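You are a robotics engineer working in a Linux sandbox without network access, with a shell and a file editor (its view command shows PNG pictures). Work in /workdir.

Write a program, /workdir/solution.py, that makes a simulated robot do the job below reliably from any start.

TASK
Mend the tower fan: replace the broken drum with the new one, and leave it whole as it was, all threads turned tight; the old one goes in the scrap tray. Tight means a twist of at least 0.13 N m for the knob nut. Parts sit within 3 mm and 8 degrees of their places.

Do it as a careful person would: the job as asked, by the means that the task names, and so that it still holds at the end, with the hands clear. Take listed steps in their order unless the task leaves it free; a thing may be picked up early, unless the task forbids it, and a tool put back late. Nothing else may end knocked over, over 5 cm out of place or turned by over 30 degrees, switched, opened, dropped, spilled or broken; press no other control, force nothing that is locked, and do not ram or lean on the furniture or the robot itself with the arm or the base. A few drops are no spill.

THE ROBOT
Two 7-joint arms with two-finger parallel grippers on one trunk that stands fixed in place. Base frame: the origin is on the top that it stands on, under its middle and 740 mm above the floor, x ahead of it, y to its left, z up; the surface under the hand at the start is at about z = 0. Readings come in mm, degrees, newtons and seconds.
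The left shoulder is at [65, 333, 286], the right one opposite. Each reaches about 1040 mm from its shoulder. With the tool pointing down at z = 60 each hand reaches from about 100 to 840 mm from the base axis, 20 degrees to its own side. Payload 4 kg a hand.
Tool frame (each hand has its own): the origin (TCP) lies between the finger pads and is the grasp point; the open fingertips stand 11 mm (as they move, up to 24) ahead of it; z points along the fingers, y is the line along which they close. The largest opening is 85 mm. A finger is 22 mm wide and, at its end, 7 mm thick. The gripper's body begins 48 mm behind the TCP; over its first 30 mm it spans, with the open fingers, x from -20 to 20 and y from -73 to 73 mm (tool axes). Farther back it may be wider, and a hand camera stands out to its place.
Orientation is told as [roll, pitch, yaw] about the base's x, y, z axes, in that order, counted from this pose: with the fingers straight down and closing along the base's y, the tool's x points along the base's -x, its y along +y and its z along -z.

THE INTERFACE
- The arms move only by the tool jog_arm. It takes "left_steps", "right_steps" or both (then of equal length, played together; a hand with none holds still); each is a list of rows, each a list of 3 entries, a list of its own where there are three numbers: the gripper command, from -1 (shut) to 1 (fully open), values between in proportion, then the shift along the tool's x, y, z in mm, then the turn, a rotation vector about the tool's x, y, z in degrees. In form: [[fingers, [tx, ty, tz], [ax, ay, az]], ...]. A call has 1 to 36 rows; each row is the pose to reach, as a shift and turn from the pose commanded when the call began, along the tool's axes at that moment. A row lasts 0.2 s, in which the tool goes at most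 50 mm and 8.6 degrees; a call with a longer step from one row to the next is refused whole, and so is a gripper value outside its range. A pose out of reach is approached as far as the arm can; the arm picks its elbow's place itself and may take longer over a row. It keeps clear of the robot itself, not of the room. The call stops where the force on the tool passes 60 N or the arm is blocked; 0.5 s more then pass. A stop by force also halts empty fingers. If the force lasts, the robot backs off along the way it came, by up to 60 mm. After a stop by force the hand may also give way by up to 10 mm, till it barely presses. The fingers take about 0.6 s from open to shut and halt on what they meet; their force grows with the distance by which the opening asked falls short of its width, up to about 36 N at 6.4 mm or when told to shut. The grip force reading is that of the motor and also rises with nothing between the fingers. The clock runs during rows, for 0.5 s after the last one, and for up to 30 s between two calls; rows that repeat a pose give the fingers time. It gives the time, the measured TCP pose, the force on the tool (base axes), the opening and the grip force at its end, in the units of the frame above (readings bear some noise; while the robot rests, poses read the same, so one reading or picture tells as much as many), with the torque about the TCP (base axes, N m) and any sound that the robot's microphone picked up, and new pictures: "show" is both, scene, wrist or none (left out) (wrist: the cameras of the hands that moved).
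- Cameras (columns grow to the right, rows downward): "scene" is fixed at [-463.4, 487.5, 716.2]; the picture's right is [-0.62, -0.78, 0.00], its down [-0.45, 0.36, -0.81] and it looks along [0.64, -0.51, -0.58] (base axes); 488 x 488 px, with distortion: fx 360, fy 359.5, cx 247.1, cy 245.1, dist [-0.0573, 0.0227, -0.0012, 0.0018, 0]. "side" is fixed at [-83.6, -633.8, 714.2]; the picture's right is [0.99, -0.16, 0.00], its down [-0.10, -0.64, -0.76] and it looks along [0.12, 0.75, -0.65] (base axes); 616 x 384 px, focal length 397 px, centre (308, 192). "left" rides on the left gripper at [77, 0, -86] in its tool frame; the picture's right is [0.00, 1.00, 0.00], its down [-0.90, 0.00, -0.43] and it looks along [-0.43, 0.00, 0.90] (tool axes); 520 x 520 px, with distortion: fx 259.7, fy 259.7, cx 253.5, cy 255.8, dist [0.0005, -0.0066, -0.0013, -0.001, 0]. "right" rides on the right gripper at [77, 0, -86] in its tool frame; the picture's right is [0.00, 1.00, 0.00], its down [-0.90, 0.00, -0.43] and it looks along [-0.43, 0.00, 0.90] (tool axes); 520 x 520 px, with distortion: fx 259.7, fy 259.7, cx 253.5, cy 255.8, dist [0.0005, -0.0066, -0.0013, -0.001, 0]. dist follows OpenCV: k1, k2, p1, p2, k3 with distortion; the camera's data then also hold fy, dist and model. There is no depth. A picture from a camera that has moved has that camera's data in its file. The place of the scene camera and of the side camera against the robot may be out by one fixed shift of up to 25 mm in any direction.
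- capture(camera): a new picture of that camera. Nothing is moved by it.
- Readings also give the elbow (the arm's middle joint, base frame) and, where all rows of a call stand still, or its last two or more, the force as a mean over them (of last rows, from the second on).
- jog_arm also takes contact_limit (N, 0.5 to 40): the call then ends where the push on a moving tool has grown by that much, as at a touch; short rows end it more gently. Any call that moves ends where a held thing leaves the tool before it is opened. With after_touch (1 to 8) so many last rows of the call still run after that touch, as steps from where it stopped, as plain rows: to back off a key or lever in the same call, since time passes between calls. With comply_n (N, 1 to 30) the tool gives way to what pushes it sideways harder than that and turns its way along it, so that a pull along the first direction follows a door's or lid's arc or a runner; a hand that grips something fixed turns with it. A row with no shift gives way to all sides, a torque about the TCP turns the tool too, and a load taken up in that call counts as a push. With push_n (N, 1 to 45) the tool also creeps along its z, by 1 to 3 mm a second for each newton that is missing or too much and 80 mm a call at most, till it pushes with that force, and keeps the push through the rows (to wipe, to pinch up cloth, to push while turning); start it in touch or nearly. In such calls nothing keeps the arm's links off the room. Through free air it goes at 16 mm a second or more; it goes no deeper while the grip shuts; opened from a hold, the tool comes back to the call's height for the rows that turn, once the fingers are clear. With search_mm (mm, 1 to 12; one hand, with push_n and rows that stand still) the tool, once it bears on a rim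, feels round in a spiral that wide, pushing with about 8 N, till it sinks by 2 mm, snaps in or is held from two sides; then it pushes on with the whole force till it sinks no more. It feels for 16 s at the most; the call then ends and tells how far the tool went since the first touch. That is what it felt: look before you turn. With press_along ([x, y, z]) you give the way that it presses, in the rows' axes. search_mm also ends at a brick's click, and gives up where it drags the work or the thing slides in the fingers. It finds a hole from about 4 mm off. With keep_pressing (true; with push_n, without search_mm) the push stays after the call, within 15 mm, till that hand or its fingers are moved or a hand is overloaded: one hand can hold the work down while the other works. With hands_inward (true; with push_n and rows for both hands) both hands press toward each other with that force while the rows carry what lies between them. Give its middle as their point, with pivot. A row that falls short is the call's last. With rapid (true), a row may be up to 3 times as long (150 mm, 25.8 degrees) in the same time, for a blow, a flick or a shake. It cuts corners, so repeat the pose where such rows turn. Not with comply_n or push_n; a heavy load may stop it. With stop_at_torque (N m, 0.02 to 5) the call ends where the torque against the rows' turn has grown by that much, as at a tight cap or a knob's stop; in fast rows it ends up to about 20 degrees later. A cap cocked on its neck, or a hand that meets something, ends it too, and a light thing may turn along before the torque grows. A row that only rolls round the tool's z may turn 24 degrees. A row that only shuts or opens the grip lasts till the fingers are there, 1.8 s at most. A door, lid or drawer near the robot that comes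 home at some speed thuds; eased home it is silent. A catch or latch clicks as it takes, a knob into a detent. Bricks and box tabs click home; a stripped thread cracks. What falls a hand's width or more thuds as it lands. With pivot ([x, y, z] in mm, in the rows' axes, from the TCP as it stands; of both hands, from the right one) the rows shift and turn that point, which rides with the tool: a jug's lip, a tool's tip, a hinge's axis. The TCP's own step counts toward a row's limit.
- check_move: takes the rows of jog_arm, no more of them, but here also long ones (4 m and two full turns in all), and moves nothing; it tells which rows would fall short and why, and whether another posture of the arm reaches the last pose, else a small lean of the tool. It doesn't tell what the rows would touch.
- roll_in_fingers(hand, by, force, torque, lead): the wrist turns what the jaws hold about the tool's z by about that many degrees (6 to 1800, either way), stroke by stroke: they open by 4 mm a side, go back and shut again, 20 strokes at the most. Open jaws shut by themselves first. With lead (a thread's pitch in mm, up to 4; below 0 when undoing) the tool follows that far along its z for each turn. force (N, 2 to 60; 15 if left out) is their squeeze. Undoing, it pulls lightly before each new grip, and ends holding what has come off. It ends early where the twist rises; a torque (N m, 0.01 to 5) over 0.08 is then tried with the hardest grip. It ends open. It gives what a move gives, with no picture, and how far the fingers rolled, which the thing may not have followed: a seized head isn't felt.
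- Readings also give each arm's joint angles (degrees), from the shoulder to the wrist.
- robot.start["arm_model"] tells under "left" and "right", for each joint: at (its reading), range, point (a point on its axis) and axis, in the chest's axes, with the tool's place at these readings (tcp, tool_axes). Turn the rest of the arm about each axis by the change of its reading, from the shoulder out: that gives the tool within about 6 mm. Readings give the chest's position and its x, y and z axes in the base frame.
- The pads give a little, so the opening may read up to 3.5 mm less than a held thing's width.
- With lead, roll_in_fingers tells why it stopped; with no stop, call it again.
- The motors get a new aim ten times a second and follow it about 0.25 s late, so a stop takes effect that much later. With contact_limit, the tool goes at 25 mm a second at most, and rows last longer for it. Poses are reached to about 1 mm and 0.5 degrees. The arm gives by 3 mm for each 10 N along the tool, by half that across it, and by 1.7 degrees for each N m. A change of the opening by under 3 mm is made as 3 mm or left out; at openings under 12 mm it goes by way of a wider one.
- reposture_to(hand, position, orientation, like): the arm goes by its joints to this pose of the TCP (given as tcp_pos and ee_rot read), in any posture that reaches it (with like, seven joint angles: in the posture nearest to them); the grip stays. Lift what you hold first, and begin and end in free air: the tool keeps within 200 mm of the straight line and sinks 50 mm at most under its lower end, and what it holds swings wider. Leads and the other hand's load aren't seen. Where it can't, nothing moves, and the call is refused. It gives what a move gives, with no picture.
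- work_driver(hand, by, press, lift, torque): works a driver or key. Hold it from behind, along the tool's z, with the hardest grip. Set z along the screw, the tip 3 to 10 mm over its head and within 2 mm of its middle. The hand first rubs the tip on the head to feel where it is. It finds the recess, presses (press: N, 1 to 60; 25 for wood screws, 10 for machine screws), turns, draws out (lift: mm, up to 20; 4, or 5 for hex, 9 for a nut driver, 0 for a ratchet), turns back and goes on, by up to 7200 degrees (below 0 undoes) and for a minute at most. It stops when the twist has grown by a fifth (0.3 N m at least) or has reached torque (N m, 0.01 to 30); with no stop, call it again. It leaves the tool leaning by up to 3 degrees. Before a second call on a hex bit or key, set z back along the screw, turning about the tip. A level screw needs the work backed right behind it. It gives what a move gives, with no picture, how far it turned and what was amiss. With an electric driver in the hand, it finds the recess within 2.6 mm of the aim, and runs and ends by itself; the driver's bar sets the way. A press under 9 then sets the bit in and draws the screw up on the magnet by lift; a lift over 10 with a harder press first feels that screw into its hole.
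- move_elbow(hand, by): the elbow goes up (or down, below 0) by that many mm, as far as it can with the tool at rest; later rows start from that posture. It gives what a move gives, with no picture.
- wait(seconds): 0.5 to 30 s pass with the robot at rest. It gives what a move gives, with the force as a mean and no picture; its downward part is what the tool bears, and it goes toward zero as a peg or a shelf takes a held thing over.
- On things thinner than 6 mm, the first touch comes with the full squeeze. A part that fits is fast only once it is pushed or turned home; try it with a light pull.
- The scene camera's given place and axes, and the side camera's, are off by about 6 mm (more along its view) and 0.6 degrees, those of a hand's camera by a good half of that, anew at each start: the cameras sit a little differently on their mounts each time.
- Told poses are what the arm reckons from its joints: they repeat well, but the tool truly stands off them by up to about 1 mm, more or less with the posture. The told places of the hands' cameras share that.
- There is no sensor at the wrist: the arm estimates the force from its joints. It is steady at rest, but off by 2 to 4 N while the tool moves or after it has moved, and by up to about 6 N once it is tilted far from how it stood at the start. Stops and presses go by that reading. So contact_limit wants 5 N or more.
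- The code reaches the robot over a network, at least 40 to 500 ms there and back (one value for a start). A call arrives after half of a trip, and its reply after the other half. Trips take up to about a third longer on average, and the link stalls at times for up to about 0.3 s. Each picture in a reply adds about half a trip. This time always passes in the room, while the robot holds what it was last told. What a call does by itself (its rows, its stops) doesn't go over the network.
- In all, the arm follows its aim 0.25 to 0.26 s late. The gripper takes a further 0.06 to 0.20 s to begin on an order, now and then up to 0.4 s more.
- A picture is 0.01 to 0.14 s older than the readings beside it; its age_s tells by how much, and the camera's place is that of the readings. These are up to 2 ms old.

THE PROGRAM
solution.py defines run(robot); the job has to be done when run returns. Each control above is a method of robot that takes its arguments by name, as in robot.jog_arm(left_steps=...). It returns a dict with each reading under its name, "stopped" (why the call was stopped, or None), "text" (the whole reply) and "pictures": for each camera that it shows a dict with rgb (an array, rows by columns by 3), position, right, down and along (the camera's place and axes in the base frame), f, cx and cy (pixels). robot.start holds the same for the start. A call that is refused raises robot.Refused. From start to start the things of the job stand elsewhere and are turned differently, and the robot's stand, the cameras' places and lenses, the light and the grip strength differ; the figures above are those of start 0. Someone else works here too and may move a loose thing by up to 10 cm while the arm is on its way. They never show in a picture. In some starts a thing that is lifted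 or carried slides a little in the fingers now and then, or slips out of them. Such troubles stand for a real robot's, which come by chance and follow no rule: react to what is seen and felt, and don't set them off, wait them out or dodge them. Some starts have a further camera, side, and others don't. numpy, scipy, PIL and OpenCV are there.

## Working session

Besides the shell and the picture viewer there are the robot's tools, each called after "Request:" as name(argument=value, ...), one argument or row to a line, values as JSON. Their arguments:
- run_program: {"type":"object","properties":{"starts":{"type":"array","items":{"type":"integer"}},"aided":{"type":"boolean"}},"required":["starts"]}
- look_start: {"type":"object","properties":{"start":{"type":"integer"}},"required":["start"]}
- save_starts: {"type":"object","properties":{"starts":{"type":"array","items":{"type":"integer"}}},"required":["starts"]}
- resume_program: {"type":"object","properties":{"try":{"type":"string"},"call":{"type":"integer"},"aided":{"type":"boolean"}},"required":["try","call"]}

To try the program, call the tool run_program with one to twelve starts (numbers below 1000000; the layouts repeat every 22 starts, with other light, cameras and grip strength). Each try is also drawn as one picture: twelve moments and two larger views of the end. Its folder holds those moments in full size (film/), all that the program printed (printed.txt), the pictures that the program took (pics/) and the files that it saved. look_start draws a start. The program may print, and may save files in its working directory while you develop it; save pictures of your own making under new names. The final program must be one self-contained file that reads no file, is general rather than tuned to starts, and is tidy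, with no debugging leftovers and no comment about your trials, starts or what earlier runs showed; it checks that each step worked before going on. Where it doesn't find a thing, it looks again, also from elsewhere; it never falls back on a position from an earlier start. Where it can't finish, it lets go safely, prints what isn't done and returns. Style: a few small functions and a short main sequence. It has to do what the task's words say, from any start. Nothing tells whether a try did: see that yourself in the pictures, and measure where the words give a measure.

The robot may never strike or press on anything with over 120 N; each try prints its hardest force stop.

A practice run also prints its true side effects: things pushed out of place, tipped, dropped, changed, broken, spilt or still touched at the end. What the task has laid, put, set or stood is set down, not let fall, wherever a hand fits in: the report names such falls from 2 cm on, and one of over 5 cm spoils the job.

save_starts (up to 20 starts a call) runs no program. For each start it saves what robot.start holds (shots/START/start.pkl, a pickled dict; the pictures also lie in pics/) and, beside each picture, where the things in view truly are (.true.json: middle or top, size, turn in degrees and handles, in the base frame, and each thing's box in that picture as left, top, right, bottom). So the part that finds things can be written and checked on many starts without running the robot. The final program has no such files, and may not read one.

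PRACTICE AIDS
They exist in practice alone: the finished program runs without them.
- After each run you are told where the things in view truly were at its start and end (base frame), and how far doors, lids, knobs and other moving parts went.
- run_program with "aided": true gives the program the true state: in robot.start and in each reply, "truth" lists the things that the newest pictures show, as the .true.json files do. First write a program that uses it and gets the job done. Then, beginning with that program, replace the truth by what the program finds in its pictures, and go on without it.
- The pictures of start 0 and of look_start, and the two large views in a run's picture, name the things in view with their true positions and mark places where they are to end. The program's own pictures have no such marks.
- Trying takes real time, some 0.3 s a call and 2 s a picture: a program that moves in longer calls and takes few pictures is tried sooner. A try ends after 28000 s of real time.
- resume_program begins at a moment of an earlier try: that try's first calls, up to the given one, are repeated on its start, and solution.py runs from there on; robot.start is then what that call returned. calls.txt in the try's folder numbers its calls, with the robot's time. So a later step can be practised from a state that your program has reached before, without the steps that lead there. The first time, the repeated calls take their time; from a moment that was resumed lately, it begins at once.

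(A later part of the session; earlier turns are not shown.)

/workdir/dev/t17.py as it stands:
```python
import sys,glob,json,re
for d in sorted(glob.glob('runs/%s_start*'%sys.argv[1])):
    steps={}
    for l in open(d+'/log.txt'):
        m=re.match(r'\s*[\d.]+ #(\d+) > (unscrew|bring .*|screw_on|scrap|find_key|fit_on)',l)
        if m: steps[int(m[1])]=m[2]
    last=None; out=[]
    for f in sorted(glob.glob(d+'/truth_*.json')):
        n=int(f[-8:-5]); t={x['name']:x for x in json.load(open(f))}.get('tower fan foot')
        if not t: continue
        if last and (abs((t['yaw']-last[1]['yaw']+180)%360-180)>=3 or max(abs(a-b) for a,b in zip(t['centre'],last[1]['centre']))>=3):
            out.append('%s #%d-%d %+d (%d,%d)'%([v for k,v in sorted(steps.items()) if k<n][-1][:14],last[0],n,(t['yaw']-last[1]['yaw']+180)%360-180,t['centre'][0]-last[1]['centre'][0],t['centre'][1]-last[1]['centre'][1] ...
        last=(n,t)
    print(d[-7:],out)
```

Request:
run_program(
  starts=[116,122,123,124,125,126,127,128,129,130,131,138],
  aided=true,
)

```text
start 116: the program ran to its end; ended at 614 s after 352 calls; force stops 0; side effects: none; picture: runs/036_start116/film.png
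truly, at the start (base frame, mm): tower fan foot middle [141.0, -31.0, 74.0], turned 114.0 degrees; drum middle [11.0, -160.0, 45.0], turned 74.0 degrees; louvre sleeve middle [141.0, -31.0, 75.0], turned 114.0 degrees; top plate middle [141.0, -31.0, 131.0], turned 114.0 degrees; knob nut middle [141.0, -31.0, 147.0], turned 114.0 degrees; broken drum middle [141.0, -31.0, 76.0], turned 114.0 degrees; scrap tray top [157.0, 151.0, 4.0], turned 101.0 degrees; scrap tray middle [157.0, 151.0, 14.0], turned 101.0 degrees
truly, at the end (base frame, mm): tower fan foot middle [141.0, -27.0, 74.0], turned 112.0 degrees; drum middle [141.0, -28.0, 76.0], turned 36.0 degrees; louvre sleeve middle [142.0, -27.0, 75.0], turned 111.0 degrees; top plate middle [142.0, -27.0, 131.0], turned 112.0 degrees; knob nut middle [141.0, -27.0, 147.0], turned 116.0 degrees; broken drum middle [173.0, 129.0, 49.0], turned -179.0 degrees; scrap tray top [157.0, 151.0, 4.0], turned 101.0 degrees; scrap tray middle [157.0, 151.0, 14.0], turned 101.0 degrees; tower fan leaflet middle [-244.0, -139.0, 133.0], turned 85.0 degrees
Trouble: the left hand finds no way

start 122: the program ran to its end; ended at 593 s after 325 calls; force stops 0; side effects: none; picture: runs/036_start122/film.png
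truly, at the start (base frame, mm): tower fan foot middle [202.0, 230.0, 74.0], turned -88.0 degrees; drum middle [91.0, 241.0, 45.0], turned -2.0 degrees; louvre sleeve middle [202.0, 230.0, 75.0], turned -88.0 degrees; top plate middle [202.0, 230.0, 131.0], turned -88.0 degrees; knob nut middle [202.0, 230.0, 147.0], turned -88.0 degrees; broken drum middle [202.0, 230.0, 76.0], turned -88.0 degrees; scrap tray top [181.0, -162.0, 4.0], turned -87.0 degrees; tower fan leaflet middle [464.0, 138.0, 133.0], turned -83.0 degrees
truly, at the end (base frame, mm): tower fan foot middle [204.0, 231.0, 74.0], turned -89.0 degrees; drum middle [205.0, 231.0, 76.0], turned -20.0 degrees; louvre sleeve middle [204.0, 231.0, 75.0], turned -89.0 degrees; top plate middle [204.0, 231.0, 131.0], turned -90.0 degrees; knob nut middle [204.0, 231.0, 147.0], turned -73.0 degrees; broken drum middle [191.0, -138.0, 49.0], turned -108.0 degrees; scrap tray top [181.0, -162.0, 4.0], turned -87.0 degrees; blower drum carton middle [500.0, -320.0, 55.0], turned -88.0 degrees; tower fan leaflet middle [464.0, 138.0, 133.0], turned -83.0 degrees; scrap tray middle [181.0, -162.0, 14.0], turned -87.0 degrees

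start 123: the program ran to its end; ended at 620 s after 332 calls; force stops 0; side effects: none; picture: runs/036_start123/film.png
truly, at the start (base frame, mm): tower fan foot middle [321.0, -248.0, 74.0], turned -28.0 degrees; drum middle [187.0, -312.0, 45.0], turned 82.0 degrees; louvre sleeve middle [321.0, -248.0, 75.0], turned -28.0 degrees; top plate middle [321.0, -248.0, 131.0], turned -28.0 degrees; knob nut middle [321.0, -248.0, 147.0], turned -28.0 degrees; broken drum middle [321.0, -248.0, 76.0], turned -28.0 degrees; scrap tray top [260.0, -516.0, 4.0], turned -142.0 degrees; tower fan leaflet middle [520.0, -195.0, 133.0], turned -89.0 degrees; scrap tray middle [260.0, -516.0, 14.0], turned -142.0 degrees
truly, at the end (base frame, mm): tower fan foot middle [323.0, -253.0, 74.0], turned -28.0 degrees; drum middle [322.0, -253.0, 76.0], turned 95.0 degrees; louvre sleeve middle [323.0, -253.0, 75.0], turned -28.0 degrees; top plate middle [323.0, -253.0, 131.0], turned -29.0 degrees; knob nut middle [323.0, -253.0, 147.0], turned -32.0 degrees; broken drum middle [259.0, -518.0, 49.0], turned -122.0 degrees; scrap tray top [260.0, -516.0, 4.0], turned -142.0 degrees; tower fan leaflet middle [520.0, -195.0, 133.0], turned -89.0 degrees

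start 124: the program ran to its end; ended at 610 s after 347 calls; force stops 0; side effects: none; picture: runs/036_start124/film.png
truly, at the start (base frame, mm): tower fan foot middle [218.0, -180.0, 74.0], turned -155.0 degrees; drum middle [184.0, -336.0, 45.0], turned -39.0 degrees; louvre sleeve middle [218.0, -180.0, 75.0], turned -155.0 degrees; top plate middle [218.0, -180.0, 131.0], turned -155.0 degrees; knob nut middle [218.0, -180.0, 147.0], turned -155.0 degrees; broken drum middle [218.0, -180.0, 76.0], turned -155.0 degrees; scrap tray top [147.0, -603.0, 4.0], turned -61.0 degrees; tower fan leaflet middle [420.0, -341.0, 133.0], turned -87.0 degrees; blower drum carton middle [500.0, -720.0, 55.0], turned -88.0 degrees
truly, at the end (base frame, mm): tower fan foot middle [219.0, -181.0, 74.0], turned -156.0 degrees; drum middle [220.0, -182.0, 76.0], turned -35.0 degrees; louvre sleeve middle [219.0, -182.0, 75.0], turned -156.0 degrees; top plate middle [219.0, -181.0, 131.0], turned -83.0 degrees; knob nut middle [219.0, -181.0, 147.0], turned -163.0 degrees; broken drum middle [146.0, -603.0, 49.0], turned 129.0 degrees; scrap tray top [147.0, -603.0, 4.0], turned -61.0 degrees; scrap tray middle [147.0, -603.0, 14.0], turned -61.0 degrees; tower fan leaflet middle [420.0, -341.0, 133.0], turned -87.0 degrees; blower drum carton middle [500.0, -720.0, 55.0], turned -88.0 degrees

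start 125: the program ran to its end; ended at 668 s after 370 calls; force stops 0; side effects: none; picture: runs/036_start125/film.png
truly, at the start (base frame, mm): tower fan foot middle [231.0, 73.0, 74.0], turned -95.0 degrees; drum middle [86.0, 120.0, 45.0], turned 171.0 degrees; louvre sleeve middle [231.0, 73.0, 75.0], turned -95.0 degrees; top plate middle [231.0, 73.0, 131.0], turned -95.0 degrees; knob nut middle [231.0, 73.0, 147.0], turned -95.0 degrees; broken drum middle [231.0, 73.0, 76.0], turned -95.0 degrees; scrap tray top [50.0, -163.0, 4.0], turned -84.0 degrees; tower fan leaflet middle [414.0, 306.0, 133.0], turned -90.0 degrees; blower drum carton middle [450.0, -270.0, 55.0], turned -88.0 degrees
truly, at the end (base frame, mm): tower fan foot middle [231.0, 74.0, 74.0], turned -100.0 degrees; drum middle [231.0, 74.0, 76.0], turned 141.0 degrees; louvre sleeve middle [231.0, 74.0, 75.0], turned -99.0 degrees; top plate middle [231.0, 74.0, 131.0], turned -59.0 degrees; knob nut middle [231.0, 74.0, 147.0], turned -103.0 degrees; broken drum middle [52.0, -166.0, 49.0], turned -114.0 degrees; scrap tray top [50.0, -163.0, 4.0], turned -84.0 degrees; tower fan leaflet middle [414.0, 306.0, 133.0], turned -90.0 degrees; blower drum carton middle [450.0, -270.0, 55.0], turned -88.0 degrees; scrap tray middle [50.0, -163.0, 14.0], turned -84.0 degrees

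start 126: the program ran to its end; ended at 548 s after 309 calls; force stops 0; side effects: none; picture: runs/036_start126/film.png
truly, at the start (base frame, mm): tower fan foot middle [214.0, 76.0, 74.0], turned -106.0 degrees; drum middle [95.0, 201.0, 45.0], turned -176.0 degrees; louvre sleeve middle [214.0, 76.0, 75.0], turned -106.0 degrees; top plate middle [214.0, 76.0, 131.0], turned -106.0 degrees; knob nut middle [214.0, 76.0, 147.0], turned -106.0 degrees; broken drum middle [214.0, 76.0, 76.0], turned -106.0 degrees; scrap tray top [205.0, -119.0, 4.0], turned 133.0 degrees; tower fan leaflet middle [522.0, 94.0, 133.0], turned -89.0 degrees; scrap tray middle [205.0, -119.0, 14.0], turned 133.0 degrees; blower drum carton middle [500.0, -320.0, 55.0], turned -88.0 degrees
truly, at the end (base frame, mm): tower fan foot middle [214.0, 77.0, 74.0], turned -9.0 degrees; drum middle [215.0, 77.0, 76.0], turned 165.0 degrees; louvre sleeve middle [215.0, 76.0, 75.0], turned -8.0 degrees; top plate middle [215.0, 77.0, 131.0], turned 55.0 degrees; knob nut middle [214.0, 77.0, 147.0], turned 19.0 degrees; broken drum middle [204.0, -118.0, 49.0], turned -24.0 degrees; scrap tray top [205.0, -119.0, 4.0], turned 133.0 degrees; blower drum carton middle [500.0, -320.0, 55.0], turned -88.0 degrees; tower fan leaflet middle [522.0, 94.0, 133.0], turned -89.0 degrees; scrap tray middle [205.0, -119.0, 14.0], turned 133.0 degrees

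start 127: the program ran to its end; ended at 749 s after 404 calls; force stops 0; side effects: none; picture: runs/036_start127/film.png
truly, at the start (base frame, mm): tower fan foot middle [226.0, 71.0, 74.0], turned -96.0 degrees; drum middle [72.0, 221.0, 45.0], turned -9.0 degrees; louvre sleeve middle [226.0, 71.0, 75.0], turned -96.0 degrees; top plate middle [226.0, 71.0, 131.0], turned -96.0 degrees; knob nut middle [226.0, 71.0, 147.0], turned -96.0 degrees; broken drum middle [226.0, 71.0, 76.0], turned -96.0 degrees; scrap tray top [112.0, -158.0, 4.0], turned -61.0 degrees; tower fan leaflet middle [420.0, 230.0, 133.0], turned -97.0 degrees; blower drum carton middle [500.0, -320.0, 55.0], turned -88.0 degrees
truly, at the end (base frame, mm): tower fan foot middle [227.0, 73.0, 74.0], turned -94.0 degrees; drum middle [227.0, 73.0, 76.0], turned -23.0 degrees; louvre sleeve middle [228.0, 73.0, 75.0], turned -94.0 degrees; top plate middle [228.0, 73.0, 131.0], turned -62.0 degrees; knob nut middle [227.0, 73.0, 147.0], turned -167.0 degrees; broken drum middle [111.0, -157.0, 49.0], turned 158.0 degrees; scrap tray top [112.0, -158.0, 4.0], turned -61.0 degrees; blower drum carton middle [500.0, -320.0, 55.0], turned -88.0 degrees; scrap tray middle [112.0, -158.0, 14.0], turned -61.0 degrees; tower fan leaflet middle [420.0, 230.0, 133.0], turned -97.0 degrees
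Trouble: the right hand finds no way

start 128: the program ran to its end; ended at 650 s after 430 calls; force stops 0; side effects: none; picture: runs/036_start128/film.png
truly, at the start (base frame, mm): tower fan foot middle [121.0, 190.0, 74.0], turned -73.0 degrees; drum middle [237.0, -66.0, 45.0], turned -129.0 degrees; louvre sleeve middle [121.0, 190.0, 75.0], turned -73.0 degrees; top plate middle [121.0, 190.0, 131.0], turned -73.0 degrees; knob nut middle [121.0, 190.0, 147.0], turned -73.0 degrees; scrap tray top [66.0, -174.0, 4.0], turned -93.0 degrees; tower fan leaflet middle [488.0, 170.0, 133.0], turned -89.0 degrees
truly, at the end (base frame, mm): tower fan foot middle [123.0, 191.0, 74.0], turned -79.0 degrees; drum middle [123.0, 191.0, 76.0], turned -109.0 degrees; louvre sleeve middle [123.0, 191.0, 75.0], turned -77.0 degrees; top plate middle [123.0, 191.0, 131.0], turned 35.0 degrees; knob nut middle [123.0, 191.0, 147.0], turned 113.0 degrees; broken drum middle [67.0, -174.0, 49.0], turned -73.0 degrees; scrap tray top [66.0, -174.0, 4.0], turned -93.0 degrees; tower fan leaflet middle [488.0, 170.0, 133.0], turned -89.0 degrees; blower drum carton middle [500.0, -320.0, 55.0], turned -88.0 degrees; scrap tray middle [66.0, -174.0, 14.0], turned -93.0 degrees

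start 129: the program ran to its end; ended at 741 s after 346 calls; force stops 0; side effects: none; picture: runs/036_start129/film.png
truly, at the start (base frame, mm): tower fan foot middle [107.0, 136.0, 74.0], turned -80.0 degrees; drum middle [156.0, 35.0, 45.0], turned -92.0 degrees; louvre sleeve middle [107.0, 136.0, 75.0], turned -80.0 degrees; top plate middle [107.0, 136.0, 131.0], turned -80.0 degrees; knob nut middle [107.0, 136.0, 147.0], turned -80.0 degrees; scrap tray top [148.0, -104.0, 4.0], turned -73.0 degrees; tower fan leaflet middle [418.0, 215.0, 133.0], turned -102.0 degrees; scrap tray middle [148.0, -104.0, 14.0], turned -73.0 degrees
truly, at the end (base frame, mm): tower fan foot middle [103.0, 137.0, 74.0], turned -79.0 degrees; drum middle [103.0, 137.0, 76.0], turned -81.0 degrees; louvre sleeve middle [104.0, 137.0, 75.0], turned -79.0 degrees; top plate middle [104.0, 137.0, 131.0], turned -79.0 degrees; knob nut middle [103.0, 137.0, 147.0], turned -139.0 degrees; broken drum middle [147.0, -104.0, 49.0], turned -94.0 degrees; scrap tray top [148.0, -104.0, 4.0], turned -73.0 degrees; scrap tray middle [148.0, -104.0, 14.0], turned -73.0 degrees; blower drum carton middle [500.0, -320.0, 55.0], turned -88.0 degrees; tower fan leaflet middle [418.0, 215.0, 133.0], turned -102.0 degrees

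start 130: the program ran to its end; ended at 756 s after 475 calls; force stops 0; side effects: none; picture: runs/036_start130/film.png
truly, at the start (base frame, mm): tower fan foot middle [102.0, 169.0, 74.0], turned -20.0 degrees; drum middle [105.0, 34.0, 45.0], turned 14.0 degrees; louvre sleeve middle [102.0, 169.0, 75.0], turned -20.0 degrees; top plate middle [102.0, 169.0, 131.0], turned -20.0 degrees; knob nut middle [102.0, 169.0, 147.0], turned -20.0 degrees; scrap tray top [195.0, -202.0, 4.0], turned -112.0 degrees; tower fan leaflet middle [428.0, 209.0, 133.0], turned -102.0 degrees; scrap tray middle [195.0, -202.0, 14.0], turned -112.0 degrees; blower drum carton middle [500.0, -320.0, 55.0], turned -88.0 degrees
truly, at the end (base frame, mm): tower fan foot middle [102.0, 167.0, 74.0], turned -18.0 degrees; drum middle [103.0, 167.0, 76.0], turned 21.0 degrees; louvre sleeve middle [102.0, 167.0, 75.0], turned -17.0 degrees; top plate middle [102.0, 167.0, 131.0], turned 74.0 degrees; knob nut middle [102.0, 167.0, 147.0], turned -170.0 degrees; broken drum middle [194.0, -200.0, 49.0], turned -60.0 degrees; scrap tray top [195.0, -202.0, 4.0], turned -112.0 degrees; scrap tray middle [195.0, -202.0, 14.0], turned -112.0 degrees; tower fan leaflet middle [428.0, 209.0, 133.0], turned -102.0 degrees

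start 131: the program ran to its end; ended at 671 s after 411 calls; force stops 0; side effects: none; picture: runs/036_start131/film.png
truly, at the start (base frame, mm): tower fan foot middle [149.0, 218.0, 74.0], turned -76.0 degrees; drum middle [307.0, 44.0, 45.0], turned -144.0 degrees; louvre sleeve middle [149.0, 218.0, 75.0], turned -76.0 degrees; top plate middle [149.0, 218.0, 131.0], turned -76.0 degrees; knob nut middle [149.0, 218.0, 147.0], turned -76.0 degrees; broken drum middle [149.0, 218.0, 76.0], turned -76.0 degrees; scrap tray top [66.0, -161.0, 4.0], turned -79.0 degrees; tower fan leaflet middle [426.0, 334.0, 133.0], turned -78.0 degrees; blower drum carton middle [450.0, -270.0, 55.0], turned -88.0 degrees
truly, at the end (base frame, mm): tower fan foot middle [149.0, 219.0, 74.0], turned -80.0 degrees; drum middle [149.0, 219.0, 76.0], turned -124.0 degrees; louvre sleeve middle [149.0, 218.0, 75.0], turned -78.0 degrees; top plate middle [148.0, 218.0, 131.0], turned 43.0 degrees; knob nut middle [149.0, 219.0, 147.0], turned 172.0 degrees; broken drum middle [63.0, -162.0, 49.0], turned -119.0 degrees; scrap tray top [66.0, -161.0, 4.0], turned -79.0 degrees; scrap tray middle [66.0, -161.0, 14.0], turned -79.0 degrees; blower drum carton middle [450.0, -270.0, 55.0], turned -88.0 degrees

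start 138: the program ran to its end; ended at 679 s after 349 calls; force stops 0; side effects: none; picture: runs/036_start138/film.png
truly, at the start (base frame, mm): tower fan foot middle [141.0, -31.0, 74.0], turned 114.0 degrees; drum middle [11.0, -160.0, 45.0], turned 74.0 degrees; louvre sleeve middle [141.0, -31.0, 75.0], turned 114.0 degrees; top plate middle [141.0, -31.0, 131.0], turned 114.0 degrees; knob nut middle [141.0, -31.0, 147.0], turned 114.0 degrees; broken drum middle [141.0, -31.0, 76.0], turned 114.0 degrees; scrap tray top [157.0, 151.0, 4.0], turned 101.0 degrees; scrap tray middle [157.0, 151.0, 14.0], turned 101.0 degrees
truly, at the end (base frame, mm): tower fan foot middle [144.0, -30.0, 74.0], turned 113.0 degrees; drum middle [143.0, -30.0, 76.0], turned 47.0 degrees; louvre sleeve middle [144.0, -30.0, 75.0], turned 111.0 degrees; top plate middle [144.0, -30.0, 131.0], turned -175.0 degrees; knob nut middle [144.0, -30.0, 147.0], turned 113.0 degrees; broken drum middle [174.0, 128.0, 49.0], turned -99.0 degrees; scrap tray top [157.0, 151.0, 4.0], turned 101.0 degrees; scrap tray middle [157.0, 151.0, 14.0], turned 101.0 degrees; tower fan leaflet middle [-244.0, -139.0, 133.0], turned 85.0 degrees
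Trouble: the left hand finds no way
```

```bash
cd /workdir && python3 dev/t17.py 036; dev/kn 036 126 28 62; for s in 116 138 127; do grep -B7 "TROUBLE" runs/036_start$s/log.txt | cut -c1-230; echo; done
```

```text
tart116 ['unscrew #40-92 +8 (0,1)', 'fit_on #264-347 -10 (0,3)']
tart122 ['fit_on #249-319 -3 (1,1)']
tart123 ['unscrew #31-84 +1 (1,-3)']
tart124 []
tart125 ['fit_on #250-364 -6 (-2,0)']
tart126 ['unscrew #34-86 +100 (1,1)', 'fit_on #237-303 -3 (-1,1)']
tart127 ['unscrew #36-118 +9 (2,2)', 'fit_on #290-398 -7 (-1,0)']
tart128 ['fit_on #302-424 -5 (1,0)']
tart129 ['fit_on #236-340 -3 (-3,0)']
tart130 ['unscrew #39-158 +3 (1,1)', 'fit_on #319-470 -1 (-1,-3)']
tart131 ['fit_on #295-404 -6 (0,0)']
tart138 ['unscrew #42-94 +4 (1,0)', 'fit_on #271-344 -5 (2,1)']
#29 n2  turn 10.0 z 235.8 yaw 95.1 Fz -0.4 T -0.04
#31 n6 {'contact_limit': 8} turn 0.0 z 209.8 yaw 94.6 Fz 1.5 T 0.03
#32 n9 {'contact_limit': 8} turn -0.0 z 169.3 yaw 94.6 Fz 0.9 T -0.04
#33 n1  turn -0.0 z 165.4 yaw 94.7 Fz 0.8 T -0.05
#35 n1  turn 0.0 z 165.3 yaw 94.7 Fz 1.7 T -0.09
#36 n3 {'push_n': 26} turn 0.0 z 164.1 yaw 94.6 Fz 24.7 T 0.01
#37 n27 {'push_n': 26} turn -160.0 z 162.0 yaw -105.4 Fz 25.4 T -0.17
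#38 n1  turn 0.0 z 164.8 yaw -105.2 Fz 1.2 T -0.11
#39 n1  turn 0.0 z 164.5 yaw -105.2 Fz 0.9 T -0.07
#40 n13  turn 160.0 z 164.8 yaw 94.7 Fz 2.0 T -0.01
#41 n1  turn 0.0 z 166.1 yaw 95.0 Fz -0.3 T 0.0
#42 n1  turn 0.0 z 166.3 yaw 95.0 Fz 0.0 T -0.03
#43 n24 {'push_n': 9} turn -300.0 z 167.0 yaw 34.7 Fz 10.4 T -0.02
#44 n1  turn 0.0 z 167.3 yaw 34.8 Fz -3.8 T -0.05
#45 n1  turn 0.0 z 167.1 yaw 34.7 Fz 0.1 T -0.04
#46 n24  turn 300.0 z 169.5 yaw 94.7 Fz 0.5 T -0.08
#47 n1  turn 0.0 z 167.2 yaw 94.9 Fz 2.1 T -0.11
#48 n1  turn 0.0 z 167.5 yaw 95.0 Fz 1.2 T -0.14
#49 n24 {'push_n': 9} turn -300.0 z 168.0 yaw 34.6 Fz 8.1 T -0.17
#50 n1  turn -0.0 z 168.1 yaw 34.6 Fz -3.5 T -0.12
#51 n1  turn 0.0 z 168.1 yaw 34.7 Fz 1.5 T -0.1
#52 n24  turn 300.0 z 170.8 yaw 94.7 Fz 0.7 T -0.06
#53 n1  turn 0.0 z 167.3 yaw 94.9 Fz 1.3 T -0.19
#54 n1  turn 0.0 z 167.5 yaw 94.9 Fz 1.6 T -0.2
#55 n24 {'push_n': 9} turn -300.0 z 167.8 yaw 35.0 Fz 9.1 T -0.12
#56 n1  turn -0.0 z 167.9 yaw 35.0 Fz -4.5 T -0.12
#57 n1  turn 0.0 z 167.8 yaw 35.0 Fz 0.4 T -0.09
#58 n24  turn 300.0 z 170.4 yaw 94.5 Fz 2.5 T -0.08
#59 n1  turn 0.0 z 168.2 yaw 94.6 Fz 0.5 T -0.05
#60 n1  turn 0.0 z 168.1 yaw 94.7 Fz 0.5 T -0.07
#61 n24 {'push_n': 9} turn -300.0 z 168.5 yaw 34.5 Fz 8.5 T -0.12
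#62 n1  turn -0.0 z 168.8 yaw 34.6 Fz -4.0 T -0.1
 238.2 #114 = route left 8 rows to [-83.0, 509.0, 75.0, 123.0, 0.0] cost [0.2, 0.1, 1.3] z [218, 143, 75] cpu 0.7
 238.2 #115    CHECK left hand would fall short: row 3 (row 3: the arm would meet the other arm; short by 21.0 mm and 2.0 degrees; another posture of the arm reaches the last pose)
 242.7 #116    move l 0 {'by': 250}  -> [140.8, -27.4, 193.3] [0.0, 0.0, -139.0] F [2.1, 1.7, -1.8] Tz -0.02 w 57.2 q [80, 16, 3, 111, -1, 53, -117]  ['left hand out of reach, approached as far as the arm can: row 1']
 242.7 #116 = route left 7 rows to [-83.0, 509.0, 75.0, 123.0, 0.0] cost [0.3, 0.2, 1.3] z [209, 158, 75] cpu 0.6
 242.7 #117    CHECK left hand would fall short: row 3 (row 3: the arm would meet the other arm; short by 23.0 mm and 2.0 degrees; another posture of the arm reaches the last pose)
 242.7 #117 = route left 7 rows to [-83.0, 509.0, 75.0, 123.0, 0.0] cost [0.8, 0.1, 1.3] z [199, 151, 75] cpu 0.9
 242.7 #118    CHECK left hand would fall short: row 3 (row 3: the arm would meet the other arm; short by 12.0 mm and 0.0 degrees; another posture of the arm reaches the last pose)
 242.7 #118 ! TROUBLE in hold_over the left hand finds no way

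 257.6 #117 = route left 8 rows to [-83.0, 509.0, 75.0, 112.0, -0.0] cost [0.2, 0.1, 1.4] z [204, 131, 75] cpu 0.8
 257.6 #118    CHECK left hand would fall short: row 3 (row 3: the arm would meet the other arm; short by 12.0 mm and 1.0 degrees; another posture of the arm reaches the last pose)
 261.8 #119    move l 0 {'by': 250}  -> [141.1, -31.3, 193.2] [0.1, -0.2, -142.1] F [-1.8, -1.6, -1.0] Tz -0.15 w 57.2 q [85, 16, 10, 111, -4, 53, -111]  ['left hand out of reach, approached as far as the arm can: row 1']
 261.8 #119 = route left 7 rows to [-83.0, 509.0, 75.0, 112.0, -0.0] cost [0.2, 0.1, 1.4] z [216, 160, 75] cpu 0.7
 261.8 #120    CHECK left hand would fall short: row 3 (row 3: the arm would meet the other arm; short by 24.0 mm and 2.0 degrees; another posture of the arm reaches the last pose)
 261.8 #120 = route left 8 rows to [-83.0, 509.0, 75.0, 112.0, -0.0] cost [0.2, 0.1, 1.4] z [215, 144, 75] cpu 0.5
 261.8 #121    CHECK left hand would fall short: row 3 (row 3: the arm would meet the other arm; short by 20.0 mm and 2.0 degrees; another posture of the arm reaches the last pose)
 261.8 #121 ! TROUBLE in hold_over the left hand finds no way

 388.9 #211 = route right 17 rows to [89.0, 550.0, 155.0, -119.0, 0.0] cost [0.0, 0.0, 0.0, 0.0, 0.0, 3.1] z [175, 205, 189, 173, 158, 155] cpu 0.7
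 388.9 #212    CHECK right hand would fall short: row 6 (row 6: the arm would meet the other arm; short by 4.0 mm and 1.0 degrees; another posture of the arm reaches the last pose)
 393.0 #213    move r 0 {'by': 250}  -> [112.7, -127.3, 150.3] [0.0, -25.1, -91.7] F [2.6, 1.4, 2.5] Tz -0.07 w 65.5 q [102, 22, 28, 123, -4, 62, 17]  ['right hand out of reach, approached as far as the arm can: row 1']
 393.0 #213 = route right 17 rows to [89.0, 550.0, 155.0, -119.0, 0.0] cost [0.0, 0.0, 0.0, 0.0, 0.0, 3.1] z [190, 250, 294, 217, 168, 155] cpu 1.0
 393.0 #214    CHECK right hand would fall short: row 6 (row 6: the arm would meet the other arm; short by 4.0 mm and 1.0 degrees; another posture of the arm reaches the last pose)
 393.0 #214 = route right 17 rows to [89.0, 550.0, 155.0, -119.0, 0.0] cost [0.0, 0.0, 0.0, 0.0, 0.0, 3.1] z [162, 180, 173, 165, 160, 155] cpu 1.0
 393.0 #215    CHECK right hand would fall short: row 6 (row 6: the arm would meet the other arm; short by 10.0 mm and 2.0 degrees; another posture of the arm reaches the last pose)
 393.0 #215 ! TROUBLE in approach the right hand finds no way
```

```bash
cd /workdir; ls; ls dev dev/src; cat dev/build.sh; wc -l dev/src/*.py
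```

```text
__pycache__
dev
fake
pics
runs
shots
solution.py
start0
tab.py
dev:
build.sh
caps.py
colstat.py
ds.py
e1.py
e10.py
e2.py
e20.py
e3.py
e4.py
e5.py
e6.py
e7.py
e8.py
e9.py
events.py
fake.py
fk
geo.py
ih.py
kn
lg
lib0.py
mont.py
ov.py
ov2.py
sol.py
src
src_017
src_018b
src_022
src_024
src_030
src_033
t1.py
t10.py
t11.py
t12.py
t13.py
t14.py
t15.py
t16.py
t17.py
t18.py
t19.py
t2.py
t20.py
t21.py
t21s.py
t22.py
t23.py
t24.py
t25.py
t26.py
t27.py
t28.py
t3.py
t4.py
t5.py
t6.py
t7.py
t8.py
t9.py
tl.py
vm.py
wrap.py
x1.py
x_drop.py
x_drop2.py
x_drop3.py
x_lie.py
x_nip.py
x_twist.py

dev/src:
a_see.py
b_move.py
c_job.py
#!/bin/bash
# build.sh [final] [extra.py]
cd /workdir; cat dev/src/a_see.py dev/src/b_move.py dev/src/c_job.py > dev/sol.py
if [ "$1" == final ]; then cp dev/sol.py solution.py; else
{ cat dev/sol.py; [ -n "$1" ] && cat $1; echo; echo "_STEPS='find get_ready stand_by approach hold_over find_key set_down fit_on bring unscrew screw_on relay take_stock scrap withdraw fell_on_fan'.split()"; cat dev/wrap.py; } > solution.py; fi
python3 -m py_compile solution.py && wc -l dev/sol.py
  262 dev/src/a_see.py
  397 dev/src/b_move.py
  582 dev/src/c_job.py
 1241 total
```

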